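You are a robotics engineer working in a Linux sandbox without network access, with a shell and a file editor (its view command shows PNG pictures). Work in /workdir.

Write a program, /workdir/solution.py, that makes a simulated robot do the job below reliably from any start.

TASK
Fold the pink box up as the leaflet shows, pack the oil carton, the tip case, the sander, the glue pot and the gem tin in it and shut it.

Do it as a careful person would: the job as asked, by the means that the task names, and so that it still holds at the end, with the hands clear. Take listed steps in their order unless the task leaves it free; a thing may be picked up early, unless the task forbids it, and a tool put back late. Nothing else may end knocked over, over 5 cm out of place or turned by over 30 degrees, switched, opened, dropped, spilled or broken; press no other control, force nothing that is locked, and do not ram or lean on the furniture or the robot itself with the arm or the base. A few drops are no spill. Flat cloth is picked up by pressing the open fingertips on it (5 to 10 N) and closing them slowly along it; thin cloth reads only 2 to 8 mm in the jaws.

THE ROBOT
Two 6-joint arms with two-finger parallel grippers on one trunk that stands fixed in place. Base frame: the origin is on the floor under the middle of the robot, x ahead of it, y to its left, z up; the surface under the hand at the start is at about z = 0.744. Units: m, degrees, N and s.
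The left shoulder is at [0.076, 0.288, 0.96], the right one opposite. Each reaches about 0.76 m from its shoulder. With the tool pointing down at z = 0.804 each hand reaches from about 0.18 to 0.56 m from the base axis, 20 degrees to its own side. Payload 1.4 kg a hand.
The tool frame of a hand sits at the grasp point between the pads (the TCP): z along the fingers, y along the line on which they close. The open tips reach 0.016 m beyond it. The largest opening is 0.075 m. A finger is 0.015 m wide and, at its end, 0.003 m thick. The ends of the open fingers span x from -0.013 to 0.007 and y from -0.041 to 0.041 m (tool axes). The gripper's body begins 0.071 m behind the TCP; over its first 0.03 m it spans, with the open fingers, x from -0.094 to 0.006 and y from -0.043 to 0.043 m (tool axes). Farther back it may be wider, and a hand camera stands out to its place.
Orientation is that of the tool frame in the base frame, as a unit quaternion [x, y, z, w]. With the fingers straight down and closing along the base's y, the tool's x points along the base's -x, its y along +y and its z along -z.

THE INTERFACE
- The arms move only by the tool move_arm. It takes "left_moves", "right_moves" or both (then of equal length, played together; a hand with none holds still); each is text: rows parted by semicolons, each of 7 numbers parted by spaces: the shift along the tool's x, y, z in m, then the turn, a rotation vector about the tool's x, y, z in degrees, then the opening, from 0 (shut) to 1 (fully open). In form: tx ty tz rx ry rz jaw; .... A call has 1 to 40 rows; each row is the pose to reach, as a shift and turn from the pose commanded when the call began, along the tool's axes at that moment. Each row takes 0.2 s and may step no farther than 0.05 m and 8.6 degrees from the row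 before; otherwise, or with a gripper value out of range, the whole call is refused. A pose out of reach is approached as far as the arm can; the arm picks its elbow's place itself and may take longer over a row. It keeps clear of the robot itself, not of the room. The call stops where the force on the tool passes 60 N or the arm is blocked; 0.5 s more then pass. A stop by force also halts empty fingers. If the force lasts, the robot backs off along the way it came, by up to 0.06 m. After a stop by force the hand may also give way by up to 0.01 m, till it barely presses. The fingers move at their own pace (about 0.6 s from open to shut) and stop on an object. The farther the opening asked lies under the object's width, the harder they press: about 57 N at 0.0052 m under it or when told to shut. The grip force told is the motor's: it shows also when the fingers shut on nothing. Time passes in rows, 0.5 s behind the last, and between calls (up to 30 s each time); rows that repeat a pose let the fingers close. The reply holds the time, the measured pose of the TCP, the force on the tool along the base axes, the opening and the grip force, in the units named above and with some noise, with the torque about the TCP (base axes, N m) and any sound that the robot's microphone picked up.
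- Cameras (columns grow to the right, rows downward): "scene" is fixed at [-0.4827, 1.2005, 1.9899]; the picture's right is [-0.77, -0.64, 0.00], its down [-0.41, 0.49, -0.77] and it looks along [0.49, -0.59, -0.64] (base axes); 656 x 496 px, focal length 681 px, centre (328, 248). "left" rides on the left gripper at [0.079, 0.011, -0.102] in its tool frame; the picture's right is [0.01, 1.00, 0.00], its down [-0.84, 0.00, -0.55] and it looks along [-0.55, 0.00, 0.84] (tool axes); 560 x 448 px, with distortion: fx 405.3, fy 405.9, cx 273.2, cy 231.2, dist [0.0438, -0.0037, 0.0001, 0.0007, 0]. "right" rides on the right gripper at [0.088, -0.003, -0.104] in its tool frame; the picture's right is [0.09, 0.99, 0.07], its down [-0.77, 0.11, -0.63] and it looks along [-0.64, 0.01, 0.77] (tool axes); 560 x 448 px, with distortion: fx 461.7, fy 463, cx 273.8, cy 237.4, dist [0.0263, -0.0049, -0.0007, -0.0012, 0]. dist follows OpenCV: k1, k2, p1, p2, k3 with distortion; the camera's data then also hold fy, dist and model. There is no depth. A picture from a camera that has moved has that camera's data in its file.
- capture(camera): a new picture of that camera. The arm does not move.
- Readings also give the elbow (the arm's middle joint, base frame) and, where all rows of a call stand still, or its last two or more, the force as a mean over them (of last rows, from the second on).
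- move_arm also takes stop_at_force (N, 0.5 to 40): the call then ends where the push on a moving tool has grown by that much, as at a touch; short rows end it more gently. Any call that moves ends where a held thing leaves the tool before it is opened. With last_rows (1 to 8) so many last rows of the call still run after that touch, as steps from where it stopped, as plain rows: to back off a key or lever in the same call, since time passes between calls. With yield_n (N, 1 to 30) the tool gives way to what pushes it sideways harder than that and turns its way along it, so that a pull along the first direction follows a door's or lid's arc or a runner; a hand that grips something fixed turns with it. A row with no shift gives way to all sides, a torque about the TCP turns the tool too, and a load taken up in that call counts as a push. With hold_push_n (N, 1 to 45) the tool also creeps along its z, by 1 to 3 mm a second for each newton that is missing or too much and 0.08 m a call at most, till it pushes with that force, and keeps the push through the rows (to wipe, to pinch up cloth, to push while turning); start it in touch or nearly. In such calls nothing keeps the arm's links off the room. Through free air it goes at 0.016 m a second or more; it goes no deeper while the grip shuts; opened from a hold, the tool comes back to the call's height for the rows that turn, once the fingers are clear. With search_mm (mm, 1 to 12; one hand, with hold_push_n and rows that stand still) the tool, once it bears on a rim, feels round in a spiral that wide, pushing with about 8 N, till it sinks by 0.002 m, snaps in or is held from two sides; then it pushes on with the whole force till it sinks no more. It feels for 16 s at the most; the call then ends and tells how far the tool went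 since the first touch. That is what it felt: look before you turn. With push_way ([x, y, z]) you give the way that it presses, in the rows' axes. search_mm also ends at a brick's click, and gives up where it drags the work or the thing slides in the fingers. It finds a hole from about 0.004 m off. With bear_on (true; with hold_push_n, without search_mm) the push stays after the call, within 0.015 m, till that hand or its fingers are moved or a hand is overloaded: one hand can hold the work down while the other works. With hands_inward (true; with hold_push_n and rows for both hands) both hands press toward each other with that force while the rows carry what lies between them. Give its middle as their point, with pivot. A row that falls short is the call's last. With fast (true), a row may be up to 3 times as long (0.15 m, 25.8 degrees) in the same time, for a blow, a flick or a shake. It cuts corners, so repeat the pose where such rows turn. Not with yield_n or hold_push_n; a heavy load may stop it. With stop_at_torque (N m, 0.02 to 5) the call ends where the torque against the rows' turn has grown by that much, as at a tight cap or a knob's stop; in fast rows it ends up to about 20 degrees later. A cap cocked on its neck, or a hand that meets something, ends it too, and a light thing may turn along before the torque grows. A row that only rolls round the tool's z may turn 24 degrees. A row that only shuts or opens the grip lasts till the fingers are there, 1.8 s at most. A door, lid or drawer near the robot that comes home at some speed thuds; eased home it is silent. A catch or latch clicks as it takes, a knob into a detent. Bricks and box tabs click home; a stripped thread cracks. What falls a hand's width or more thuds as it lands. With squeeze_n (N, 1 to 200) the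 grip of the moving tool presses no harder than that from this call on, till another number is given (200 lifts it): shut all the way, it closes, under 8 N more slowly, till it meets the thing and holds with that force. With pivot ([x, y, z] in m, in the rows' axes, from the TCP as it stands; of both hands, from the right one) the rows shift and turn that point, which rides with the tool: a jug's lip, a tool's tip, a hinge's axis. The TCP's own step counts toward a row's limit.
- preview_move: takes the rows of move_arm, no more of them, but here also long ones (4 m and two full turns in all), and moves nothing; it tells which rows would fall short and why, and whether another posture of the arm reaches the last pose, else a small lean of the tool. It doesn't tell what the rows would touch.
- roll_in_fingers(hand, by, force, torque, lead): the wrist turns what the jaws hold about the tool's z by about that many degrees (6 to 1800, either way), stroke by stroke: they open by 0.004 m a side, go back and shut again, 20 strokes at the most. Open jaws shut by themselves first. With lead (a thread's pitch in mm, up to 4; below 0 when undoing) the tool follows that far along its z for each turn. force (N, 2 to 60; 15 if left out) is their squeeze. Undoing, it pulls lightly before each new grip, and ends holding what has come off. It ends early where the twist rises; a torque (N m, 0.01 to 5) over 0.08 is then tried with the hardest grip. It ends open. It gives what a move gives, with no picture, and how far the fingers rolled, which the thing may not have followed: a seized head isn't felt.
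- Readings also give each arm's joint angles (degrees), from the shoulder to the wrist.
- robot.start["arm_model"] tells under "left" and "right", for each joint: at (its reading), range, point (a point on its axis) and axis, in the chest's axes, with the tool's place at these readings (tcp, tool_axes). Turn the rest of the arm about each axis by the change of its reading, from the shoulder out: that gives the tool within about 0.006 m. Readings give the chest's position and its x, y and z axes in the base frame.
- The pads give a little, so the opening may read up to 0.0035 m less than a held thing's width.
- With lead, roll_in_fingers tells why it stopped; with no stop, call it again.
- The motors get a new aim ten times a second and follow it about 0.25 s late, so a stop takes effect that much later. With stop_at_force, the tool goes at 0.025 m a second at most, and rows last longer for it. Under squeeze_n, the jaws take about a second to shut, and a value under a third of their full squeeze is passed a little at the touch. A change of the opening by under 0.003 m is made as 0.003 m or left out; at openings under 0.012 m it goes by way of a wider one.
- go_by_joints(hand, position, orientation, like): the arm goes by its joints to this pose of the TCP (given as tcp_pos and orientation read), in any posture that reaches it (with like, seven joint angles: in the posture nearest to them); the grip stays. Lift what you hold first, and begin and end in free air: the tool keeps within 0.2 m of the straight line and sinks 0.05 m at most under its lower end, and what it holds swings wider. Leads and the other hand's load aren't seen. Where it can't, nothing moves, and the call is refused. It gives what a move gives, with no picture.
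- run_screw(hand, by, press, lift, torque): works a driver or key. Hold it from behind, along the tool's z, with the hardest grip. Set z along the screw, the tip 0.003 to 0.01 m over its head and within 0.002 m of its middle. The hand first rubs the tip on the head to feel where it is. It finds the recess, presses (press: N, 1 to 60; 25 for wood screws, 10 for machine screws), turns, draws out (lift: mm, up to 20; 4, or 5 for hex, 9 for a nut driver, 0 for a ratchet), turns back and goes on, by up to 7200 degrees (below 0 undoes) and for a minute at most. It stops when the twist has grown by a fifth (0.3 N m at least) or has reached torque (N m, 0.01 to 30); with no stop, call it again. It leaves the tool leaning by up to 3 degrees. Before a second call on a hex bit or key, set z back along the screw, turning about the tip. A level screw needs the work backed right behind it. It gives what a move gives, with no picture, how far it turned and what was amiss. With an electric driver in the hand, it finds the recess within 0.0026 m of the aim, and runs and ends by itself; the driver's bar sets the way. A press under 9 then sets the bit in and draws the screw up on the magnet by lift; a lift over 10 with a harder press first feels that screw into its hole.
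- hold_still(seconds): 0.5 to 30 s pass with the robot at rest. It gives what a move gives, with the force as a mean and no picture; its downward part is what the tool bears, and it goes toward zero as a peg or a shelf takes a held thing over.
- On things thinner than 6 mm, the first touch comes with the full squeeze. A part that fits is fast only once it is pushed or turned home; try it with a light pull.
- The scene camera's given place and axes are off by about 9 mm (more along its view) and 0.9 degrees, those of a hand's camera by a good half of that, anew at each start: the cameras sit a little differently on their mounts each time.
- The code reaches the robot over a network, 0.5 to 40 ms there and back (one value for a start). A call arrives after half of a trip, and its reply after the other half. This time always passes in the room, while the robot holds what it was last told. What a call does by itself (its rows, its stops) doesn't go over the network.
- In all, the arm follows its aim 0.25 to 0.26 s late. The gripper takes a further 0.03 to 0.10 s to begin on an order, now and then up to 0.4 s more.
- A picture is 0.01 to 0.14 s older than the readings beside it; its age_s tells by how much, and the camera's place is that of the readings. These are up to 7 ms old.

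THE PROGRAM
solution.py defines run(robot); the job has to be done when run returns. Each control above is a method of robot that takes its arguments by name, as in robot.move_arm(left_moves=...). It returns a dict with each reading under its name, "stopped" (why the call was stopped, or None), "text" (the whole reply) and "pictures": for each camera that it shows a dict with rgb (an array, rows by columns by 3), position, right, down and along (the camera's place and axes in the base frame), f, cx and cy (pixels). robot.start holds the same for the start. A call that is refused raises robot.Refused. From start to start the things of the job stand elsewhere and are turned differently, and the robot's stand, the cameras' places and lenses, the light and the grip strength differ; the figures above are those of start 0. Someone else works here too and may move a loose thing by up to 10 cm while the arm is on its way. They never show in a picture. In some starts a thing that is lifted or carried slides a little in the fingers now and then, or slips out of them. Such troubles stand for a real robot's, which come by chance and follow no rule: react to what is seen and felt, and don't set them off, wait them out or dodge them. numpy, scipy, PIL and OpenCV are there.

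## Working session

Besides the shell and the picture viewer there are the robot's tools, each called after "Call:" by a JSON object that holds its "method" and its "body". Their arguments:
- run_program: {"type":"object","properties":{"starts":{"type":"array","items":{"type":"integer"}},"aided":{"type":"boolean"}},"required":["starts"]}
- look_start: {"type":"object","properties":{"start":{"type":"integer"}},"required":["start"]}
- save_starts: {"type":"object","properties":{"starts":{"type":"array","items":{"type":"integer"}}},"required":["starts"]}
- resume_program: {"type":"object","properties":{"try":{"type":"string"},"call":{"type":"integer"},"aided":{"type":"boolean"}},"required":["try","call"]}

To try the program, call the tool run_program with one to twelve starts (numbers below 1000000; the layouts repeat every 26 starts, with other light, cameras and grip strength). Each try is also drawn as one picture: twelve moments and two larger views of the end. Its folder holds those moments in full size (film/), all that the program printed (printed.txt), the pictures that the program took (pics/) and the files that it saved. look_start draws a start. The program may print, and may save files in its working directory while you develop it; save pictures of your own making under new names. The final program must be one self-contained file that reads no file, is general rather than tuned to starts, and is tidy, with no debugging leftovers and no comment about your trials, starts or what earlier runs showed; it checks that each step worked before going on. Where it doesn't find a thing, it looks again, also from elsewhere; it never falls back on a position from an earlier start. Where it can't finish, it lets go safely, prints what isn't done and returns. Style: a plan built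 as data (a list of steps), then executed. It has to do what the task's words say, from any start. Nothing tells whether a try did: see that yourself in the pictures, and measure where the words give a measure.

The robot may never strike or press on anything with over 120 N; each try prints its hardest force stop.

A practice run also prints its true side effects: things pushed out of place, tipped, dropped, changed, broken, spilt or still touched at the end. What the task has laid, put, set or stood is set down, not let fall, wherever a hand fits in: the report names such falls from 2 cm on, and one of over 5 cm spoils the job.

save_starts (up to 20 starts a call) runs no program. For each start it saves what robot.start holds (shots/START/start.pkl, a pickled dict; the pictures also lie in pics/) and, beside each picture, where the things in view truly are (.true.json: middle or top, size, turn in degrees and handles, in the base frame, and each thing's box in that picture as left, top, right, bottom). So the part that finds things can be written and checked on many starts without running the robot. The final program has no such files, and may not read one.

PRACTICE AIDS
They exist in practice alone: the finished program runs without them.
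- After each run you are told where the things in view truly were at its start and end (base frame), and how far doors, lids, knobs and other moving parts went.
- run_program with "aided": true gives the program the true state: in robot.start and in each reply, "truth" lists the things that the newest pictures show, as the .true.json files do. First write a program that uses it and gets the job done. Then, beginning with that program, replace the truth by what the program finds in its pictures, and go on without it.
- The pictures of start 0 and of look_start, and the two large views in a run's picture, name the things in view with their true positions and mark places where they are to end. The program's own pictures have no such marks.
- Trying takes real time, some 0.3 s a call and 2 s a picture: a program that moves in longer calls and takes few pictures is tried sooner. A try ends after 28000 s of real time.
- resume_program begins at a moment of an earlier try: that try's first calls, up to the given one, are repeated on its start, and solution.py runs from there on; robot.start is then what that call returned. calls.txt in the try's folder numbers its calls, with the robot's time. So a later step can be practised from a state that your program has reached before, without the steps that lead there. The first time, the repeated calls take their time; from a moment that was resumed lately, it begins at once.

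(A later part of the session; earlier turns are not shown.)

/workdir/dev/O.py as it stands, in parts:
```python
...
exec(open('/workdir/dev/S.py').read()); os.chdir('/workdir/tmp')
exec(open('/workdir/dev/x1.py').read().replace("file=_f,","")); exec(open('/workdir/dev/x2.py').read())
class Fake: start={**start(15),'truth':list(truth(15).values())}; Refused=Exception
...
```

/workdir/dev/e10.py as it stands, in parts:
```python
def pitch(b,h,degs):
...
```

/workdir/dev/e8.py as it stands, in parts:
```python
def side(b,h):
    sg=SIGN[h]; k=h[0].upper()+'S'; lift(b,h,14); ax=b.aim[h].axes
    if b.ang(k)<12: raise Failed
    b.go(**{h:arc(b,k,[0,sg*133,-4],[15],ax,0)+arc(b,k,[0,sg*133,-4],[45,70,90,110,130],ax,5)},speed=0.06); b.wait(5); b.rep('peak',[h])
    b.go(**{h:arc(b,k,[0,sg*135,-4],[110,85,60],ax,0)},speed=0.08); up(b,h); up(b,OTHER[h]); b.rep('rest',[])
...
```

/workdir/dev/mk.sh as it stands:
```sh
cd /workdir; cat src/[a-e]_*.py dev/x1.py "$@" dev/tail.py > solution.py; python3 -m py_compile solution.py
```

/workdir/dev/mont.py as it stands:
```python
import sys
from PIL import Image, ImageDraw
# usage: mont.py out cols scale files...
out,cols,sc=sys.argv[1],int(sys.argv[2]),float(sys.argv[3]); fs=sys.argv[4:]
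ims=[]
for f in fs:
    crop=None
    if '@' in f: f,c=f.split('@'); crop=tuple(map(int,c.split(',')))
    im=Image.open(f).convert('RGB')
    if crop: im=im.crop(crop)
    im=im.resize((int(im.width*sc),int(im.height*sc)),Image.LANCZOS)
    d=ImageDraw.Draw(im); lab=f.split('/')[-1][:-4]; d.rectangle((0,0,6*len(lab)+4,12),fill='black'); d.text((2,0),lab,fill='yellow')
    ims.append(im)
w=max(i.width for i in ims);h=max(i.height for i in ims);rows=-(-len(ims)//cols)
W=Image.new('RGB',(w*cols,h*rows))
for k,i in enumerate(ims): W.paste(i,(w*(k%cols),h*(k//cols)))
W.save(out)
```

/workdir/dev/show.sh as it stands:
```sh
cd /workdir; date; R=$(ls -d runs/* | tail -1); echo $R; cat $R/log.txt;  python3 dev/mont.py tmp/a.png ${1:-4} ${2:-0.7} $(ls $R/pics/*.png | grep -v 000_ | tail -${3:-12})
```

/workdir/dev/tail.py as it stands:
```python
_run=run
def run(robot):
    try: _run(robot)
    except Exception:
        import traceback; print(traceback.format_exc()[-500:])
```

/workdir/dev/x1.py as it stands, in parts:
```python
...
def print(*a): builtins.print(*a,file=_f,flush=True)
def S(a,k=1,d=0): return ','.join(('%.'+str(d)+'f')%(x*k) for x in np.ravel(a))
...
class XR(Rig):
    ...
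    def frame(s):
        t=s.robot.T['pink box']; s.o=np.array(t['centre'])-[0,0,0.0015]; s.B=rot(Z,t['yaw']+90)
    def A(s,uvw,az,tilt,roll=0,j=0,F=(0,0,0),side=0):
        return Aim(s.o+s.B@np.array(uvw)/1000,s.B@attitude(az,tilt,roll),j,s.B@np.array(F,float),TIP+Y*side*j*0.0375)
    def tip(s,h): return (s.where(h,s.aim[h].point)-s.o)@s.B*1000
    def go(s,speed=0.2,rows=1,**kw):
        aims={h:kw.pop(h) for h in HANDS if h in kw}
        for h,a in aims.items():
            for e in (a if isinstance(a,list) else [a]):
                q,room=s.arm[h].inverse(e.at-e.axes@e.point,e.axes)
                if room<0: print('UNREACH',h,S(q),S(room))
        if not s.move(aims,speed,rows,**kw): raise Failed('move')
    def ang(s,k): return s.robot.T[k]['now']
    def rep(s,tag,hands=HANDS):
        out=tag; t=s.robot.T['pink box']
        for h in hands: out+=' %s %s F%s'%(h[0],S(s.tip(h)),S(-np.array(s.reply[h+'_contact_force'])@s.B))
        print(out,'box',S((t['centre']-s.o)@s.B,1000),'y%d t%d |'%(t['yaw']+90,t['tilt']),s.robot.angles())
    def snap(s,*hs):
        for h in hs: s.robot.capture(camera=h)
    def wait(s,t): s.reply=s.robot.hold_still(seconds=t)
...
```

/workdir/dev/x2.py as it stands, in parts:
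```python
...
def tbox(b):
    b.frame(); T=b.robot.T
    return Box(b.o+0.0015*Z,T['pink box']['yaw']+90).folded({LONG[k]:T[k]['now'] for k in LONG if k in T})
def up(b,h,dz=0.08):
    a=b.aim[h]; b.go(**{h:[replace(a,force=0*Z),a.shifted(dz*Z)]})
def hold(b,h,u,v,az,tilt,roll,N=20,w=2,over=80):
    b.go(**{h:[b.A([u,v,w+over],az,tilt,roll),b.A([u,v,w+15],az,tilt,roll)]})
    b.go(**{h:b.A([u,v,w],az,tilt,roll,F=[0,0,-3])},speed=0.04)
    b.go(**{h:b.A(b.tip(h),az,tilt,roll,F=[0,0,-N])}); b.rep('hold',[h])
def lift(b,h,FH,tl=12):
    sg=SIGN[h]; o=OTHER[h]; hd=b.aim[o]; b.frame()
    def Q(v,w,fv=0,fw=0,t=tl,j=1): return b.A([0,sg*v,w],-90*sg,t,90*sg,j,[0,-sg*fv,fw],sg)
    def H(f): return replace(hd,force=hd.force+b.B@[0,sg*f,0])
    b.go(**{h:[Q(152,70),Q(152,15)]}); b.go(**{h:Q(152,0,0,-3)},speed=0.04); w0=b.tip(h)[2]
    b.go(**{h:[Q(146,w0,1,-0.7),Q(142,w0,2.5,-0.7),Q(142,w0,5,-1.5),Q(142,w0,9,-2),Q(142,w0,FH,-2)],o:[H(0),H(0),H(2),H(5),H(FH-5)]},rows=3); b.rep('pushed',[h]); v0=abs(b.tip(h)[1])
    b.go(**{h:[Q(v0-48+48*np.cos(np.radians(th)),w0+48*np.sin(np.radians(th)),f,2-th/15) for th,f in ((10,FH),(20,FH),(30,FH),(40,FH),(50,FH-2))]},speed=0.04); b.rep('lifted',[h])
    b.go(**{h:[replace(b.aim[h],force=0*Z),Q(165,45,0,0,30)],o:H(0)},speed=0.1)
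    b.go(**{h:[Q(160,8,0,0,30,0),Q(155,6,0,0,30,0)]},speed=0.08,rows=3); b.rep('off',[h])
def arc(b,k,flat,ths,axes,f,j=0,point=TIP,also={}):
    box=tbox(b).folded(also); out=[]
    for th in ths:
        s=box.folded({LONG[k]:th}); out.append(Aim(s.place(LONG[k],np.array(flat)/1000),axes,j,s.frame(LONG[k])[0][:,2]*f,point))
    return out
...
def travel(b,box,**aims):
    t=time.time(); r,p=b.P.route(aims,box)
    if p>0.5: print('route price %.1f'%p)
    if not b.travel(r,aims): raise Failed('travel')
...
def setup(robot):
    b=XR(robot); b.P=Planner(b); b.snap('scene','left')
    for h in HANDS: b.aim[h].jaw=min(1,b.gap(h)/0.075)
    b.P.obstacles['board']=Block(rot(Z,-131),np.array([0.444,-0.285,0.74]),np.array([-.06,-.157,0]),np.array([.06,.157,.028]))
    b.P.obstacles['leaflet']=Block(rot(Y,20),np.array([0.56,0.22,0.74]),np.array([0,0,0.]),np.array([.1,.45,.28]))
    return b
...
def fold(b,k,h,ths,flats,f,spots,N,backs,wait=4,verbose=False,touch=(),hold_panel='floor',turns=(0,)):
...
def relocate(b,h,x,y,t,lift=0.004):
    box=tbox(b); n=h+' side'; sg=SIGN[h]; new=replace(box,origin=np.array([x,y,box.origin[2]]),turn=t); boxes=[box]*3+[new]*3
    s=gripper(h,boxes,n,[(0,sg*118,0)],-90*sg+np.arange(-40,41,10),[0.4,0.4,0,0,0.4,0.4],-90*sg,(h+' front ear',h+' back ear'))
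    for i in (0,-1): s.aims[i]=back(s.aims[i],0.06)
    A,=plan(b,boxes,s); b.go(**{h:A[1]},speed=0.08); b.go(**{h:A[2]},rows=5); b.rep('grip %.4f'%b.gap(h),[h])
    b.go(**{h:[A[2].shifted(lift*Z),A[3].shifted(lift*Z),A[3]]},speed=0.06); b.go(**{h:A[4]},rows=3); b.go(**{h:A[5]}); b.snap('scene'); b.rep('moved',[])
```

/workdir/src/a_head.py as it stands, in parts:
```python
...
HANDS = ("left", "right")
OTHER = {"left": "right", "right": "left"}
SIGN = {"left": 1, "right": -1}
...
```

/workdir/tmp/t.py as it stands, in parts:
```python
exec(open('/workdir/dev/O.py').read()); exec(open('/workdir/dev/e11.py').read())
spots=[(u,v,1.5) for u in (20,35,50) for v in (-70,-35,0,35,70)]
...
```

```bash
cd /workdir && bash dev/show.sh 4 0.7 12
```

```text
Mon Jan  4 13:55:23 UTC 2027
runs/027_start15
plan 0.00 (0.0s) l at -0,107,20 z 0.1,-0.5,-0.9 x -1.0,-0.1,-0.0
grip 0.0022 l -2,107,22 F-1,-0,-2 box 2,-0,2 y9 t1 | LS=60 RS=69 LFE=82 RFE=83 LBE=87 FW=20 BW=11
moved box 58,-17,1 y2 t0 | LS=61 RS=69 LFE=82 RFE=83 LBE=87 FW=19 BW=11
start l 1,135,77 F3,0,2 r -51,-242,123 F-2,-0,1 box 0,0,1 y2 t0 | LS=61 RS=69 LFE=82 RFE=83 LBE=87 FW=19 BW=11
plan 0.24 (1.8s) r at -195,-0,15 z 0.3,0.5,-0.8 x 0.2,-0.9,-0.5 l at 50,0,3 z 0.0,-0.3,-0.9 x -0.5,0.8,-0.3
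-194,14 g0.000 r -194,-1,18 F0,-0,-2 box 0,0,1 y2 t0 | LS=61 RS=69 LFE=82 RFE=83 LBE=87 RBE=86 FW=19 BW=11
-172,16 g0.000 r -175,-1,19 F2,2,-1 box 0,0,1 y2 t0 | LS=61 RS=69 LFE=82 RFE=83 LBE=87 RBE=86 FW=19 BW=11
-148,50 g0.000 r -153,-1,55 F-0,-5,2 box 0,0,1 y2 t0 | LS=61 RS=69 LFE=82 RFE=83 LBE=87 RBE=86 FW=38 WT=6 IW=5 BW=11
-118,74 g0.019 r -130,-2,74 F3,1,3 box 0,1,1 y2 t0 | LS=61 RS=69 LFE=82 RFE=83 LBE=87 RBE=86 FW=58 WT=8 IW=8 BW=11
-80,84 g0.040 r -97,-3,79 F9,4,2 box 0,1,1 y2 t0 | LS=61 RS=69 LFE=90 RFE=90 LBE=87 RBE=86 FW=89 WT=6 IW=6 BW=11
-56,80 g0.054 r -81,-3,75 F-1,-3,1 box 0,1,1 y2 t0 | LS=61 RS=67 LFE=115 RFE=127 LBE=87 RBE=86 FW=101 WT=11 IW=9 BW=11
-38,68 g0.054 r -63,-3,62 F6,1,-4 box 0,1,1 y2 t0 | LS=60 RS=66 LFE=137 RFE=150 LBE=87 RBE=86 FW=107 WT=26 IW=12 BW=11
-32,52 g0.054 r -57,-3,49 F5,4,-6 box 0,1,1 y2 t0 | LS=59 RS=63 LFE=144 RFE=150 LBE=87 RBE=86 FW=109 WT=46 IW=12 BW=11
-36,34 g0.048 r -54,-2,39 F3,4,-6 box 0,1,1 y2 t0 | LS=59 RS=60 LFE=159 RFE=160 LBE=87 RBE=86 FW=112 WT=70 IW=12 BW=11
-46,22 g0.036 r -55,-0,36 F8,6,-6 box 0,1,1 y2 t0 | LS=57 RS=58 LFE=167 RFE=167 LBE=87 RBE=86 FW=112 WT=88 IW=10 BW=11
-72,16 g0.013 r -73,-0,38 F6,7,-9 box 0,1,1 y2 t0 | LS=57 RS=58 LFE=166 RFE=167 LBE=87 RBE=86 FW=96 WT=151 IW=-14 BW=11
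end l 48,6,92 F-1,1,2 r -73,-1,104 F-1,-0,0 box 0,1,1 y2 t0 | LS=57 LFE=164 RFE=164 LBE=87 RBE=86 FW=86 WT=142 IW=6 BW=11
```

View /workdir/tmp/a.png

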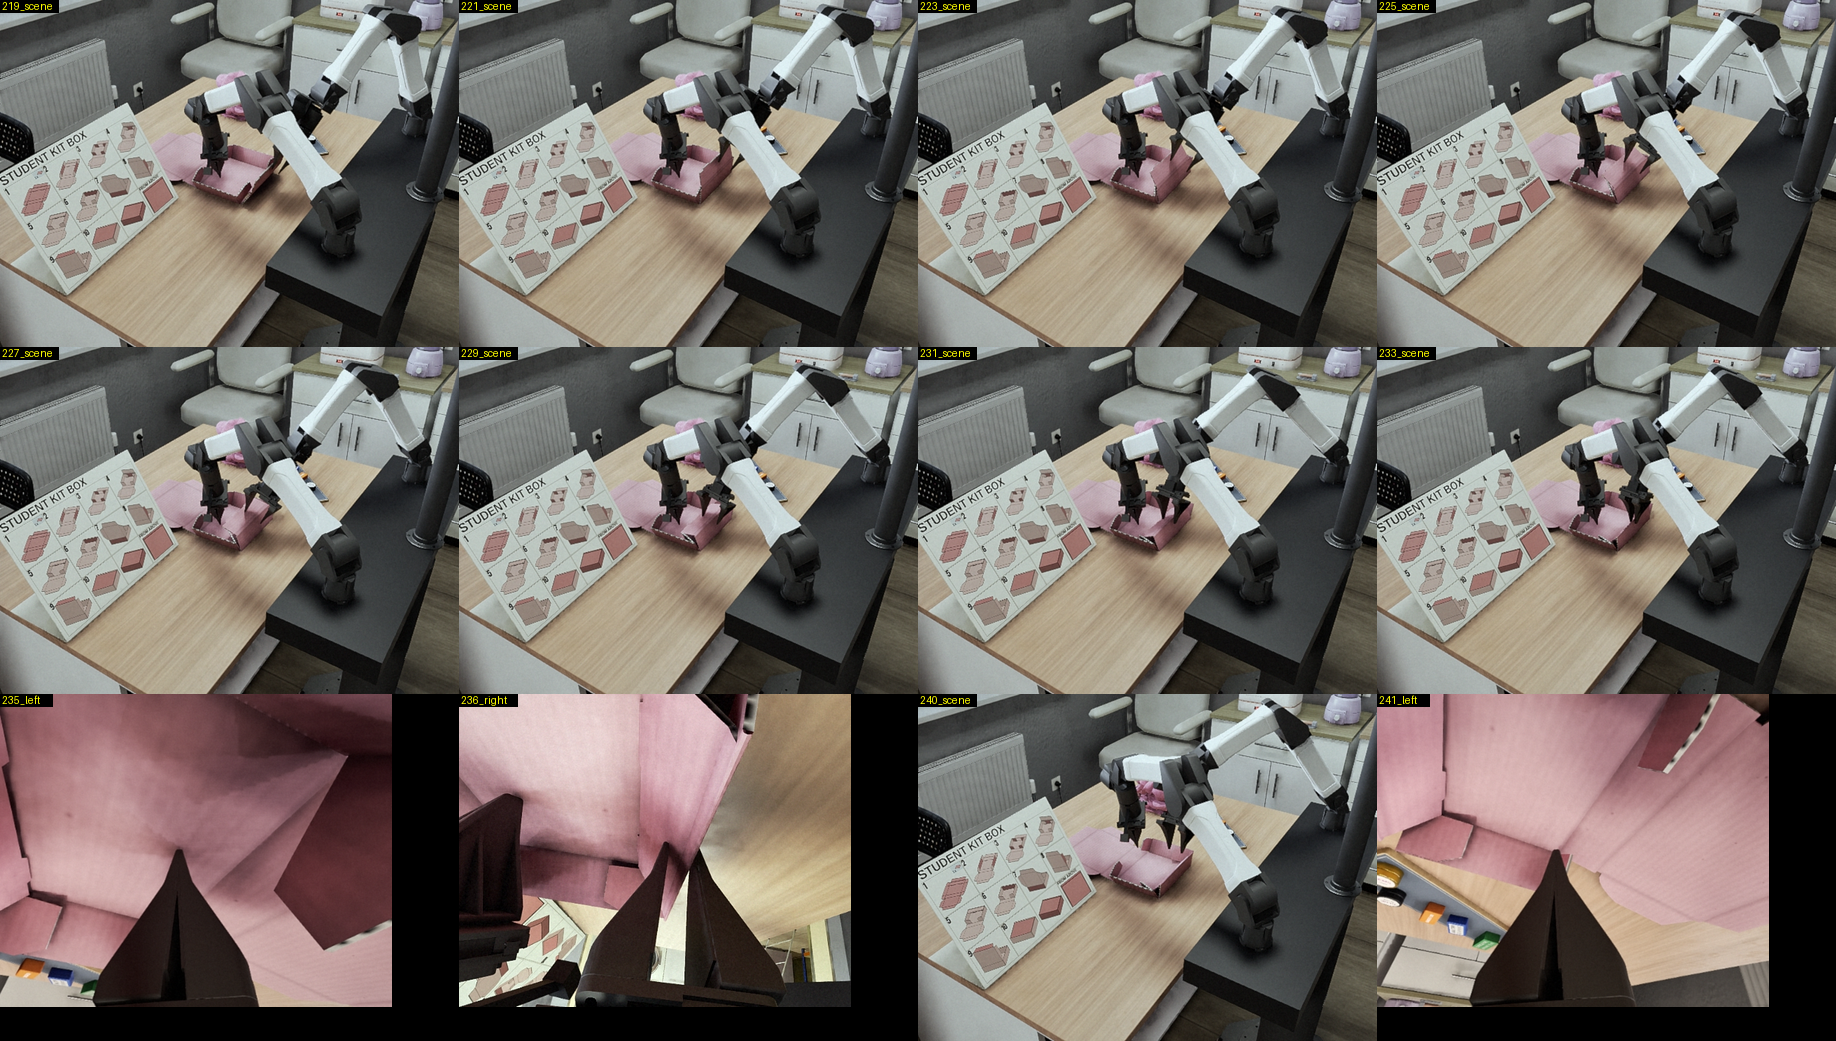

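```bash
cd /workdir
grep -H -E "S=1[3-9][0-9]" runs/0*/log.txt | cut -c1-170 | tail -12; grep -A6 -h -E "S=1[4-9][0-9]" runs/0*/log.txt | cut -c1-150 | tail -30; sed -n 1,75p runs/026_start15/calls.txt | awk '{printf "%s:%s:%s ",$1,$2,substr($4,1,1)}'
```

```text
runs/015_start15/log.txt:th150 r -3,-81,19 F3,8,-7 box 0,0,1 y-2 t0 | RS=135 RFE=-2 RBE=-2
runs/018_start15/log.txt:th125 t10 r 1,-70,37 F0,3,-2 box 0,0,1 y-2 t0 | RS=131
runs/018_start15/log.txt:th150 t0 r 1,-65,33 F3,5,-8 box 0,0,1 y-2 t0 | RS=139 RFE=-9 RBE=-9
runs/018_start15/log.txt:th160 t0 r 1,-61,28 F3,5,-14 box 0,0,1 y-2 t0 | RS=146 RFE=-27 RBE=-27
runs/018_start15/log.txt:th175 t0 r 1,-56,17 F-0,2,-22 box 0,0,1 y-2 t0 | RS=161 RFE=-78 RBE=-78
runs/018_start15/log.txt:th175 t5 r 0,-56,17 F3,3,-24 box -0,1,1 y-2 t0 | RS=162 RFE=-79 RBE=-79
runs/021_start15/log.txt:peak r 0,-75,31 F3,4,-3 box 0,0,1 y-2 t0 | RS=130
th160 t0 r 1,-61,28 F3,5,-14 box 0,0,1 y-2 t0 | RS=146 RFE=-27 RBE=-27
   back r -2,-135,13 F0,-1,-2 box 0,0,1 y-2 t0 | RS=84 RFE=-10 RBE=-10
th175 t0 r 1,-56,17 F-0,2,-22 box 0,0,1 y-2 t0 | RS=161 RFE=-78 RBE=-78
   back r -1,-136,15 F-0,-0,-1 box 0,0,1 y-2 t0 | RS=90 RFE=-38 RBE=-38
th175 t5 r 0,-56,17 F3,3,-24 box -0,1,1 y-2 t0 | RS=162 RFE=-79 RBE=-79
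   back r -2,-134,14 F0,-1,-1 box -0,1,1 y-2 t0 | RS=96 RFE=-44 RBE=-44
1:1.8:m 2:1.8:c 3:3.5:m 4:4.4:m 5:6.0:m 6:6.0:c 7:6.0:c 8:7.3:m 9:8.2:m 10:11.8:m 11:14.3:m 12:16.0:m 13:17.9:m 14:20.9:m 15:26.4:h 16:27.9:m 17:29.0:m 18:30.9:m 19:32.5:m 20:34.2:m 21:35.2:m 22:36.5:m 23:36.5:c 24:36.5:c 25:38.1:m 26:39.0:m 27:42.5:m 28:45.1:m 29:46.8:m 30:48.7:m 31:51.7:m 32:57.2:h 33:58.8:m 34:59.9:m 35:61.6:m 36:61.6:c 37:61.6:c 38:66.8:m 39:67.7:m 40:68.6:m 41:69.5:m 42:69.5:c 43:70.8:m 44:72.2:m 45:73.1:m 46:74.0:m 47:74.9:m 48:75.8:m 49:80.3:h 50:80.3:c 51:82.9:m 52:84.4:m 53:89.6:m 54:90.5:m 55:91.4:m 56:92.3:m 57:92.3:c 58:93.7:m 59:94.8:m 60:95.7:m 61:96.6:m 62:97.5:m 63:98.4:m 64:102.9:h 65:103.0:c 66:105.5:m 67:107.0:m 68:112.8:m 69:113.7:m 70:114.6:m 71:115.5:m 72:115.5:c 73:116.8:m 74:118.0:m 75:118.9:m 
```

```bash
cd /workdir && python3 - <<'EOF'
s=open('dev/e10.py').read(); pitch=s[:s.index('def run')]
s=open('dev/e11.py').read(); ws=s[:s.index('PATH=')]
open('dev/x2.py','a').write(pitch+ws+'''def side(b,h,F=15):
    sg=SIGN[h]; k=h[0].upper()+'S'; lift(b,h,14); ax=b.aim[h].axes
    if b.ang(k)<12: raise Failed
    p=[0,sg*133,-4]
    b.go(**{h:arc(b,k,p,[15],ax,0)+arc(b,k,p,[45,70,90,110,130],ax,5)+arc(b,k,p,[148],ax,F)},speed=0.06); b.wait(8); b.rep('peak',[h])
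    b.go(**{h:arc(b,k,[0,sg*135,-4],[135,110,90,70],ax,0)},speed=0.08); up(b,h); up(b,OTHER[h]); b.rep('rest',[])
''')
EOF
cat > dev/e12.py <<'EOF'
def run(robot):
    b=setup(robot); A=b.A
    b.go(right=A([0,-170,100],0,0,0),left=A([0,60,100],0,0)); b.snap('scene')
    hold(b,'left',0,0,-90,25,90,25); b.snap('scene'); side(b,'right')
    b.go(left=A([0,200,100],0,0))
    hold(b,'right',0,0,70,45,-70,20); b.snap('scene'); side(b,'left')
    spots=[(u,v,1.5) for u in (-50,0,50) for v in (-60,0,60)]
    travel(b,tbox(b),left=b.A([-130,30,190],0,0),right=b.A([0,-250,120],70,20)); b.snap('left','scene')
    for k in ('LFE','LBE','RFE','RBE'):
        sg=1 if k[0]=='L' else -1; e=1 if k[1]=='B' else -1; S_=k[0]+'S'
        fold(b,k,HANDS[sg<0],[{k:b.ang(k)}]+[{k:t,S_:90} for t in range(5,126,20) if t>b.ang(k)+10],[(e*116,sg*126,0)],2,spots,15,(-2,-3,-4))
    travel(b,tbox(b),right=b.A([0,-250,120],70,20)); b.snap('scene')
    relocate(b,'left',0.465,0.06,0); pitch(b,'left',(-45,))
    travel(b,tbox(b),left=b.A([-130,30,190],0,0)); b.snap('left','scene'); b.rep('end')
EOF
bash dev/mk.sh dev/x2.py dev/e12.py
```

```text
(no output)
```

Call:
{"method": "run_program", "body": {"starts": [15], "aided": true}}

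```text
start 15: the program ran to its end; ended at 52 s after 30 calls; force stops 0; side effects: starter box is still touched; picture: runs/028_start15/film.png
truly, at the start (base frame, m): pink box middle [0.407, 0.054, 0.741], turned -92.0 degrees; oil carton middle [0.534, -0.373, 0.757], turned 80.0 degrees; pink box inside top [0.409, 0.054, 0.742], turned -92.0 degrees; tip case middle [0.472, -0.321, 0.756], turned 96.0 degrees; sander middle [0.426, -0.288, 0.757], turned 80.0 degrees; glue pot middle [0.368, -0.253, 0.757], turned 171.0 degrees; gem tin middle [0.367, -0.18, 0.758], turned -13.0 degrees; pink box wall top middle [0.279, 0.059, 0.741], turned to -0.0 degrees (shut 90.0, open 0.0); pink box inner wall middle [0.252, 0.06, 0.741], turned to 0.0 degrees (shut 90.0, open 0.0); pink box front wall middle [0.307, 0.058, 0.741], turned to -0.0 degrees (shut 90.0, open 0.0); pink box right front ear middle [0.301, -0.063, 0.741], turned to -0.0 degrees (shut 90.0, open 0.0); kit goods board middle [0.444, -0.285, 0.744], turned -131.0 degrees; pink box right side middle [0.403, -0.066, 0.741], turned to 0.0 degrees (shut 90.0, open 0.0); pink box left front ear middle [0.309, 0.178, 0.741], turned to -0.0 degrees (shut 90.0, open 0.0); pink box left side middle [0.412, 0.175, 0.741], turned to 0.0 degrees (shut 90.0, open 0.0); pink box back wall middle [0.508, 0.051, 0.741], turned to -0.0 degrees (shut 90.0, open 0.0)
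truly, at the end (base frame, m): pink box middle [0.411, 0.059, 0.741], turned -92.0 degrees; oil carton middle [0.534, -0.373, 0.757], turned 80.0 degrees; pink box inside top [0.413, 0.059, 0.742], turned -92.0 degrees; tip case middle [0.472, -0.321, 0.756], turned 96.0 degrees; sander middle [0.426, -0.288, 0.757], turned 80.0 degrees; glue pot middle [0.368, -0.253, 0.757], turned 171.0 degrees; gem tin middle [0.367, -0.18, 0.758], turned -13.0 degrees; pink box left side middle [0.415, 0.179, 0.745], turned to 9.1 degrees (shut 90.0, open 0.0); pink box right side middle [0.407, -0.04, 0.765], turned to 85.6 degrees (shut 90.0, open 0.0); pink box front wall middle [0.31, 0.062, 0.741], turned to 0.0 degrees (shut 90.0, open 0.0); pink box back wall middle [0.512, 0.055, 0.741], turned to 0.0 degrees (shut 90.0, open 0.0); pink box left front ear middle [0.313, 0.183, 0.745], turned to 0.0 degrees (shut 90.0, open 0.0); pink box left back ear middle [0.515, 0.175, 0.745], turned to 0.0 degrees (shut 90.0, open 0.0); pink box wall top middle [0.283, 0.063, 0.741], turned to -0.0 degrees (shut 90.0, open 0.0); pink box right front ear middle [0.305, -0.042, 0.764], turned to -11.6 degrees (shut 90.0, open 0.0); pink box right back ear middle [0.507, -0.049, 0.764], turned to -11.6 degrees (shut 90.0, open 0.0)
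truly, parts that move: pink box wall top turns from 90 (shut) to 0 (open) degrees: -0 at the start, -0 to -0 on the way, -0 at the end; pink box inner wall turns from 90 (shut) to 0 (open) degrees: 0 at the start, 0 to 0 on the way, -0 at the end; pink box front wall turns from 90 (shut) to 0 (open) degrees: -0 at the start, -0 to -0 on the way, 0 at the end; pink box right front ear turns from 90 (shut) to 0 (open) degrees: -0 at the start, -26.4 to -0 on the way, -11.6 at the end; pink box right side turns from 90 (shut) to 0 (open) degrees: 0 at the start, 0 to 145.6 on the way, 85.6 at the end; pink box left front ear turns from 90 (shut) to 0 (open) degrees: -0 at the start, -0 to -0 on the way, 0 at the end; pink box left side turns from 90 (shut) to 0 (open) degrees: 0 at the start, 0 to 9.1 on the way, 9.1 at the end; pink box back wall turns from 90 (shut) to 0 (open) degrees: -0 at the start, -0 to -0 on the way, 0 at the end
```

```bash
cd /workdir && bash dev/show.sh 2 1 2; tail -3 runs/028_start15/calls.txt
```

```text
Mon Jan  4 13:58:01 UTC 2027
runs/028_start15
hold l -7,7,-3 F-2,2,-22 box 0,0,1 y-2 t0 | 
pushed r -5,-136,2 F1,15,-2 box 0,0,1 y-2 t0 | 
lifted r 2,-69,54 F-2,2,0 box 0,0,1 y-2 t0 | RS=56
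off r -1,-156,4 F2,1,-1 box 0,0,1 y-2 t0 | RS=42
peak r -1,-68,23 F1,8,-13 box 0,0,1 y-2 t0 | RS=146 RFE=-26 RBE=-26
rest box 0,0,1 y-2 t0 | RS=86 RFE=-12 RBE=-12
hold r -4,-1,4 F0,-1,-16 box 4,5,1 y-2 t0 | RS=86 RFE=-12 RBE=-12
pushed l -1,135,0 F-2,-13,-3 box 0,0,1 y-2 t0 | RS=86 RFE=-12 RBE=-12
lifted l 4,52,46 F-3,1,2 box 0,0,1 y-2 t0 | LS=9 RS=86 RFE=-12 RBE=-12
off l -2,156,5 F0,-0,-1 box 0,0,1 y-2 t0 | LS=9 RS=86 RFE=-12 RBE=-12
Traceback (most recent call last):
  File "solution.py", line 687, in run
    try: _run(robot)
         ~~~~^^^^^^^
  File "solution.py", line 676, in run
    hold(b,'right',0,0,70,45,-70,20); b.snap('scene'); side(b,'left')
                                                       ~~~~^^^^^^^^^^
  File "solution.py", line 667, in side
    if b.ang(k)<12: raise Failed
                    ^^^^^^^^^^^^
<run_path>.Failed

28 48.9 s move_arm
29 50.6 s move_arm
30 52.5 s move_arm
```

```bash
cd /workdir
python3 - <<'EOF'
s=open('dev/e12.py').read()
a=s.index("    b.go(right=A([0,-170"); c=s.index("    spots=")
s=s[:a]+'''    h='left'; k='LS'; sg=1; hold(b,'right',0,0,70,45,-70,20,over=20)
    b.go(left=b.A([0,152,0],-90,45,90,0,[0,0,-2]),speed=0.05); ax=b.aim[h].axes; w0=b.tip(h)[2]; b.snap('scene')
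    for v,w,f in ((143,w0,2),(142,w0+3,8),(140,w0+10,8),(135,w0+18,8)): b.go(left=b.A([0,v,w],-90,45,90,0,[0,-f,f/3]),speed=0.05,rows=2); b.rep('wedge',[h])
    p=[0,sg*133,-4]
    b.go(**{h:arc(b,k,p,[45,70,90,110,130],ax,5)+arc(b,k,p,[150],ax,18)},speed=0.06); b.wait(8); b.rep('peak',[h])
    b.go(**{h:arc(b,k,[0,sg*135,-4],[135,110,90,70],ax,0)},speed=0.08); up(b,h); up(b,OTHER[h]); b.rep('rest',[])
'''+s[c:]
open('dev/e13.py','w').write(s)
EOF
bash dev/mk.sh dev/x2.py dev/e13.py
```

```text
(no output)
```

```bash
cd /workdir && sed -i "s/hold(b,'right',0,0,70,45,-70,20,over=20)/hold(b,'right',0,0,70,45,-70,20); b.snap('scene'); lift(b,h,14)/" dev/e13.py && bash dev/mk.sh dev/x2.py dev/e13.py; sed -n 15,26p runs/028_start15/calls.txt
```

```text
15 21.5 s move_arm
16 30.0 s hold_still
17 31.9 s move_arm
18 33.0 s move_arm
19 35.0 s move_arm
20 36.5 s move_arm
21 38.0 s move_arm
22 38.9 s move_arm
23 40.2 s move_arm
24 40.2 s capture
25 41.8 s move_arm
26 42.7 s move_arm
```

Call:
{"method": "resume_program", "body": {"try": "028_start15", "call": 20, "aided": true}}

```text
start 15: the program ran to its end; ended at 78 s after 26 calls; force stops 0; side effects: none; picture: runs/029_start15/film.png
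truly, at the start (base frame, m): pink box middle [0.407, 0.054, 0.741], turned -92.0 degrees; oil carton middle [0.534, -0.373, 0.757], turned 80.0 degrees; pink box inside top [0.409, 0.054, 0.742], turned -92.0 degrees; tip case middle [0.472, -0.321, 0.756], turned 96.0 degrees; sander middle [0.426, -0.288, 0.757], turned 80.0 degrees; glue pot middle [0.368, -0.253, 0.757], turned 171.0 degrees; gem tin middle [0.367, -0.18, 0.758], turned -13.0 degrees; pink box wall top middle [0.279, 0.059, 0.741], turned to -0.0 degrees (shut 90.0, open 0.0); pink box inner wall middle [0.252, 0.06, 0.741], turned to 0.0 degrees (shut 90.0, open 0.0); pink box front wall middle [0.307, 0.058, 0.741], turned to -0.0 degrees (shut 90.0, open 0.0); pink box right front ear middle [0.301, -0.063, 0.741], turned to -0.0 degrees (shut 90.0, open 0.0); kit goods board middle [0.444, -0.285, 0.744], turned -131.0 degrees; pink box right side middle [0.403, -0.066, 0.741], turned to 0.0 degrees (shut 90.0, open 0.0); pink box left front ear middle [0.309, 0.178, 0.741], turned to -0.0 degrees (shut 90.0, open 0.0); pink box left side middle [0.412, 0.175, 0.741], turned to 0.0 degrees (shut 90.0, open 0.0); pink box back wall middle [0.508, 0.051, 0.741], turned to -0.0 degrees (shut 90.0, open 0.0)
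truly, at the end (base frame, m): pink box middle [0.411, 0.059, 0.741], turned -92.0 degrees; pink box inside top [0.412, 0.058, 0.742], turned -92.0 degrees; sander middle [0.426, -0.288, 0.757], turned 80.0 degrees; glue pot middle [0.368, -0.253, 0.757], turned 171.0 degrees; gem tin middle [0.367, -0.18, 0.758], turned -13.0 degrees; kit goods board middle [0.444, -0.285, 0.744], turned -131.0 degrees; pink box right side middle [0.407, -0.04, 0.765], turned to 84.9 degrees (shut 90.0, open 0.0); pink box wall top middle [0.283, 0.063, 0.741], turned to -0.0 degrees (shut 90.0, open 0.0); pink box inner wall middle [0.256, 0.064, 0.741], turned to -0.0 degrees (shut 90.0, open 0.0); pink box right front ear middle [0.305, -0.042, 0.764], turned to -11.6 degrees (shut 90.0, open 0.0); pink box front wall middle [0.31, 0.062, 0.741], turned to 0.1 degrees (shut 90.0, open 0.0); pink box right back ear middle [0.507, -0.049, 0.764], turned to -11.6 degrees (shut 90.0, open 0.0); pink box left front ear middle [0.313, 0.182, 0.743], turned to 0.0 degrees (shut 90.0, open 0.0); pink box left side middle [0.415, 0.179, 0.743], turned to 6.4 degrees (shut 90.0, open 0.0); pink box right lid wing middle [0.606, -0.059, 0.741], turned to 0.0 degrees (shut 90.0, open 0.0); pink box back wall middle [0.511, 0.055, 0.741], turned to -0.0 degrees (shut 90.0, open 0.0)
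truly, parts that move: pink box wall top turns from 90 (shut) to 0 (open) degrees: -0 at the start, -0 to -0 on the way, -0 at the end; pink box inner wall turns from 90 (shut) to 0 (open) degrees: 0 at the start, 0 to 0 on the way, -0 at the end; pink box front wall turns from 90 (shut) to 0 (open) degrees: -0 at the start, -0 to 0.1 on the way, 0.1 at the end; pink box right front ear turns from 90 (shut) to 0 (open) degrees: -0 at the start, -26.4 to -0 on the way, -11.6 at the end; pink box right side turns from 90 (shut) to 0 (open) degrees: 0 at the start, 0 to 145.6 on the way, 84.9 at the end; pink box left front ear turns from 90 (shut) to 0 (open) degrees: -0 at the start, -0 to -0 on the way, 0 at the end; pink box left side turns from 90 (shut) to 0 (open) degrees: 0 at the start, 0 to 6.4 on the way, 6.4 at the end; pink box back wall turns from 90 (shut) to 0 (open) degrees: -0 at the start, -0 to -0 on the way, -0 at the end
```

```bash
cd /workdir && bash dev/show.sh 2 1 2 | cut -c1-130; tail -3 runs/029_start15/calls.txt
```

```text
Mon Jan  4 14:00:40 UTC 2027
runs/029_start15
hold r -5,-2,3 F-5,-3,-13 box 4,5,1 y-2 t0 | RS=85 RFE=-12 RBE=-12
pushed l -1,135,0 F3,-14,-3 box 0,-1,1 y-2 t0 | RS=85 RFE=-12 RBE=-12
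lifted l 4,54,48 F-11,2,2 box 0,0,1 y-2 t0 | LS=4 RS=85 RFE=-12 RBE=-12
off l -2,156,8 F-1,-2,-3 box 0,0,1 y-2 t0 | LS=4 RS=85 RFE=-12 RBE=-12
wedge l -3,142,-1 F-5,-4,3 box 0,0,1 y-2 t0 | LS=4 RS=85 RFE=-12 RBE=-12
wedge l -7,112,26 F2,1,0 box 0,0,1 y-2 t0 | LS=6 RS=85 RFE=-12 RBE=-12
wedge l -6,111,34 F-3,-1,2 box 0,0,1 y-2 t0 | LS=6 RS=85 RFE=-12 RBE=-12
wedge l -5,106,41 F-2,-1,2 box 0,0,1 y-2 t0 | LS=6 RS=85 RFE=-12 RBE=-12
peak l -16,69,-1 F-4,-4,-7 box 0,-1,1 y-2 t0 | LS=6 RS=85 RFE=-12 RBE=-12
rest box -0,1,1 y-2 t0 | LS=6 RS=85 RFE=-12 RBE=-12
plan 8.64 (2.5s) l at -116,129,-26 z 0.1,-0.7,-0.7 x -1.0,-0.1,-0.1 r at 0,-60,3 z 0.0,0.0,-1.0 x -0.9,-0.5,0.0
File "solution.py", line 683, in run
    fold(b,k,HANDS[sg<0],[{k:b.ang(k)}]+[{k:t,S_:90} for t in range(5,126,20) if t>b.ang(k)+10],[(e*116,sg*126,0)],2,spots,15,(-2,
    ~~~~^^^^^^^^^^^^^^^^^^^^^^^^^^^^^^^^^^^^^^^^^^^^^^^^^^^^^^^^^^^^^^^^^^^^^^^^^^^^^^^^^^^^^^^^^^^^^^^^^^^^^^^^^^^^^^^^^^^^^^^^^^
  File "solution.py", line 626, in fold
    A,H=plan(b,boxes,s,g)
        ~~~~^^^^^^^^^^^^^
  File "solution.py", line 609, in plan
    raise Failed('no plan')
<run_path>.Failed: no plan

44 77.8 s move_arm
45 77.8 s capture
46 77.8 s capture
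```

```bash
cd /workdir && cat > dev/e14.py <<'EOF'
def trial(b,h,FH,tl,rise,rows,yaw=0,down=2):
    sg=SIGN[h]; o=OTHER[h]; hd=b.aim[o]; b.frame()
    def Q(v,w,fv=0,fw=0,t=tl,j=1): return b.A([0,sg*v,w],-90*sg+yaw,t,90*sg,j,[0,-sg*fv,fw],sg)
    def H(f): return replace(hd,force=hd.force+b.B@[0,sg*f,0])
    a0=b.ang('LS')
    b.go(**{h:[Q(152,25),Q(152,12)]}); b.go(**{h:Q(152,0,0,-3)},speed=0.04); w0=b.tip(h)[2]
    b.go(**{h:[Q(146,w0,1,-0.7),Q(142,w0,2.5,-0.7),Q(142,w0,5,-down),Q(142,w0,FH,-down)],o:[H(0),H(0),H(2),H(FH*.6)]},rows=3); p=b.tip(h)
    b.go(**{h:[Q(142,w0+rise*k/rows,FH,0) for k in range(1,rows+1)]+[Q(142,w0+rise,FH,0)],o:H(FH*.6)},speed=0.24); q=b.tip(h); a=b.ang('LS')
    b.wait(2)
    print('H',FH,'tilt',tl,'rise',rise,'rows',rows,'yaw',yaw,': w0 %.1f'%w0,S(p,1,1),'->',S(q,1,1),'LS %.1f -> %.1f ; later %s %.1f'%(a0,a,S(b.tip(h),1,1),b.ang('LS')))
    b.go(**{h:Q(150,25),o:H(0)})
    if b.ang('LS')>24: raise Failed
    b.go(**{h:[Q(132,25,t=20),Q(132,3,0,-12,20),Q(132,3,0,-12,20),Q(132,25,t=20)]},speed=0.08)
def run(robot):
    b=setup(robot); hold(b,'right',0,-20,70,45,-70,25); b.snap('scene')
    for a in ((8,12,20,1),(8,12,20,5),(8,5,20,1),(8,5,20,5),(8,20,20,1),(5,12,20,1),(5,5,20,1),(8,12,20,1,10),(8,12,20,1,-10),(8,30,20,1),(12,5,18,1),(12,12,18,1),(12,20,18,1),(18,12,16,1)): trial(b,'left',*a)
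EOF
bash dev/mk.sh dev/x2.py dev/e14.py
```

```text
(no output)
```

Call:
{"method": "resume_program", "body": {"try": "028_start15", "call": 20, "aided": true}}

```text
start 15: the program ran to its end; ended at 204 s after 103 calls; force stops 0; side effects: starter box is still touched; starter box right side is still touched; picture: runs/030_start15/film.png
truly, at the start (base frame, m): pink box middle [0.407, 0.054, 0.741], turned -92.0 degrees; oil carton middle [0.534, -0.373, 0.757], turned 80.0 degrees; pink box inside top [0.409, 0.054, 0.742], turned -92.0 degrees; tip case middle [0.472, -0.321, 0.756], turned 96.0 degrees; sander middle [0.426, -0.288, 0.757], turned 80.0 degrees; glue pot middle [0.368, -0.253, 0.757], turned 171.0 degrees; gem tin middle [0.367, -0.18, 0.758], turned -13.0 degrees; pink box wall top middle [0.279, 0.059, 0.741], turned to -0.0 degrees (shut 90.0, open 0.0); pink box inner wall middle [0.252, 0.06, 0.741], turned to 0.0 degrees (shut 90.0, open 0.0); pink box front wall middle [0.307, 0.058, 0.741], turned to -0.0 degrees (shut 90.0, open 0.0); pink box right front ear middle [0.301, -0.063, 0.741], turned to -0.0 degrees (shut 90.0, open 0.0); kit goods board middle [0.444, -0.285, 0.744], turned -131.0 degrees; pink box right side middle [0.403, -0.066, 0.741], turned to 0.0 degrees (shut 90.0, open 0.0); pink box left front ear middle [0.309, 0.178, 0.741], turned to -0.0 degrees (shut 90.0, open 0.0); pink box left side middle [0.412, 0.175, 0.741], turned to 0.0 degrees (shut 90.0, open 0.0); pink box back wall middle [0.508, 0.051, 0.741], turned to -0.0 degrees (shut 90.0, open 0.0)
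truly, at the end (base frame, m): pink box middle [0.409, 0.056, 0.741], turned -92.0 degrees; pink box inside top [0.411, 0.055, 0.742], turned -92.0 degrees; pink box left side middle [0.414, 0.164, 0.761], turned to 58.9 degrees (shut 90.0, open 0.0); pink box right side middle [0.405, -0.042, 0.765], turned to 86.2 degrees (shut 90.0, open 0.0); pink box front wall middle [0.308, 0.06, 0.741], turned to 0.0 degrees (shut 90.0, open 0.0); pink box left front ear middle [0.311, 0.168, 0.761], turned to 0.9 degrees (shut 90.0, open 0.0); pink box left back ear middle [0.514, 0.16, 0.761], turned to 1.2 degrees (shut 90.0, open 0.0); pink box back wall middle [0.51, 0.051, 0.741], turned to 0.0 degrees (shut 90.0, open 0.0); pink box right front ear middle [0.303, -0.044, 0.764], turned to -11.5 degrees (shut 90.0, open 0.0); pink box wall top middle [0.281, 0.061, 0.741], turned to -0.0 degrees (shut 90.0, open 0.0); pink box right back ear middle [0.504, -0.052, 0.764], turned to -11.5 degrees (shut 90.0, open 0.0); pink box inner wall middle [0.254, 0.062, 0.741], turned to -0.0 degrees (shut 90.0, open 0.0); pink box lid middle [0.605, 0.047, 0.741], turned to -0.0 degrees (shut 90.0, open 0.0); pink box left lid wing middle [0.613, 0.157, 0.741], turned to 0.0 degrees (shut 90.0, open 0.0); pink box right lid wing middle [0.603, -0.063, 0.741], turned to 0.0 degrees (shut 90.0, open 0.0); pink box lid flap middle [0.696, 0.043, 0.741], turned to 0.0 degrees (shut 90.0, open 0.0)
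truly, parts that move: pink box wall top turns from 90 (shut) to 0 (open) degrees: -0 at the start, -0 to -0 on the way, -0 at the end; pink box inner wall turns from 90 (shut) to 0 (open) degrees: 0 at the start, 0 to 0 on the way, -0 at the end; pink box front wall turns from 90 (shut) to 0 (open) degrees: -0 at the start, -0 to 0.1 on the way, 0 at the end; pink box right front ear turns from 90 (shut) to 0 (open) degrees: -0 at the start, -11.6 to -0 on the way, -11.5 at the end; pink box right side turns from 90 (shut) to 0 (open) degrees: 0 at the start, 0 to 86.9 on the way, 86.2 at the end; pink box left front ear turns from 90 (shut) to 0 (open) degrees: -0 at the start, -0 to 0.9 on the way, 0.9 at the end; pink box left side turns from 90 (shut) to 0 (open) degrees: 0 at the start, 0 to 112.9 on the way, 58.9 at the end; pink box back wall turns from 90 (shut) to 0 (open) degrees: -0 at the start, -0 to -0 on the way, 0 at the end
```

```bash
cd /workdir && bash dev/show.sh 2 1 2 | cut -c1-150
```

```text
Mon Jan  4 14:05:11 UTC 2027
runs/030_start15
hold r -6,-25,1 F-1,-0,-21 box 2,2,1 y-2 t0 | RS=87 RFE=-12 RBE=-12
H 8 tilt 12 rise 20 rows 1 yaw 0 : w0 -0.8 -0.9,138.0,0.1 -> 5.1,104.2,28.7 LS 0.0 -> 0.0 ; later 4.1,102.8,28.2 0.0
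H 8 tilt 12 rise 20 rows 5 yaw 0 : w0 -0.6 -0.0,138.0,-0.2 -> 3.0,103.9,28.9 LS -0.0 -> 0.0 ; later 2.9,103.8,28.9 0.0
H 8 tilt 5 rise 20 rows 1 yaw 0 : w0 -0.3 0.2,137.5,0.7 -> 5.8,102.5,26.8 LS -0.0 -> -0.0 ; later 6.2,100.4,26.6 -0.0
H 8 tilt 5 rise 20 rows 5 yaw 0 : w0 -0.5 0.8,137.5,0.6 -> 3.9,102.8,27.3 LS -0.0 -> 0.0 ; later 3.9,102.6,27.2 0.0
H 8 tilt 20 rise 20 rows 1 yaw 0 : w0 -0.9 -1.1,137.1,2.1 -> -0.1,103.4,30.7 LS -0.0 -> -0.0 ; later 0.5,103.9,30.7 -0.0
H 5 tilt 12 rise 20 rows 1 yaw 0 : w0 -0.6 -1.2,139.3,0.0 -> 2.8,121.7,25.5 LS -0.0 -> 0.0 ; later 2.8,121.7,25.5 0.0
H 5 tilt 5 rise 20 rows 1 yaw 0 : w0 -0.2 0.1,138.4,0.2 -> 3.9,121.5,23.4 LS -0.0 -> 0.0 ; later 3.8,121.5,23.3 0.0
H 8 tilt 12 rise 20 rows 1 yaw 10 : w0 -0.8 -0.7,139.6,0.4 -> 2.3,106.6,27.6 LS -0.0 -> 0.0 ; later 1.9,105.1,27.8 0.0
H 8 tilt 12 rise 20 rows 1 yaw -10 : w0 -0.8 0.6,137.8,0.6 -> 3.3,104.6,27.1 LS -0.0 -> 0.0 ; later 2.9,103.0,27.2 0.0
H 8 tilt 30 rise 20 rows 1 yaw 0 : w0 -1.7 -2.9,138.9,-0.3 -> -4.0,107.4,33.0 LS -0.0 -> 0.5 ; later -4.0,107.2,33.0 0.5
H 12 tilt 5 rise 18 rows 1 yaw 0 : w0 -0.7 -0.6,135.6,0.5 -> -0.5,134.0,15.3 LS -0.0 -> 17.3 ; later -0.5,134.0,15.3 17.3
H 12 tilt 12 rise 18 rows 1 yaw 0 : w0 -0.7 -0.6,135.8,0.4 -> -0.4,132.9,17.8 LS 2.9 -> 23.3 ; later -0.5,132.9,17.5 23.3
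H 12 tilt 20 rise 18 rows 1 yaw 0 : w0 -1.0 -0.7,135.5,0.2 -> -0.7,130.5,20.6 LS 6.1 -> 29.7 ; later -0.7,130.5,20.5 29.7
H 18 tilt 12 rise 16 rows 1 yaw 0 : w0 -0.8 1.4,132.4,0.2 -> 0.2,100.9,33.0 LS 7.1 -> 71.7 ; later -0.2,76.7,34.4 112.9
,5,20,5),(8,20,20,1),(5,12,20,1),(5,5,20,1),(8,12,20,1,10),(8,12,20,1,-10),(8,30,20,1),(12,5,18,1),(12,12,18,1),(12,20,18,1),(18,12,16,1)): trial(b,'l
                                                                                                                                                      
  File "solution.py", line 682, in trial
    if b.ang('LS')>24: raise Failed
                       ^^^^^^^^^^^^
<run_path>.Failed
```

```bash
cd /workdir
python3 - <<'EOF'
s=open('dev/x2.py').read()
a=s.index("    b.go(**{h:[Q(146,w0,1,-0.7)"); c=s.index("    b.go(**{h:[Q(160,8,0,0,30,0)")
s=s[:a]+'''    b.go(**{h:[Q(146,w0,1,-0.7),Q(142,w0,2.5,-0.7),Q(142,w0,5,-2),Q(142,w0,FH,-2)],o:[H(0),H(0),H(2),H(FH*.6)]},rows=3); b.rep('pushed',[h])
    b.go(**{h:[Q(142,w0+16,FH),Q(142,w0+18,FH),Q(135,w0+25,0)],o:[H(FH*.6)]*2+[H(0)]},speed=0.24); b.rep('lifted',[h])
    b.go(**{h:Q(165,45,0,0,30)},speed=0.1)
'''+s[c:]
s=s.replace("lift(b,h,14); ax","lift(b,h,18,10); ax").replace("def side(b,h,F=15)","def side(b,h,F=18)")
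open('dev/x2.py','w').write(s)
s=open('dev/e12.py').read()
a=s.index("    b.go(right=A([0,-170"); c=s.index("    hold(b,'right'")
open('dev/e13.py','w').write(s[:a]+s[c:])
EOF
bash dev/mk.sh dev/x2.py dev/e13.py
```

```text
(no output)
```

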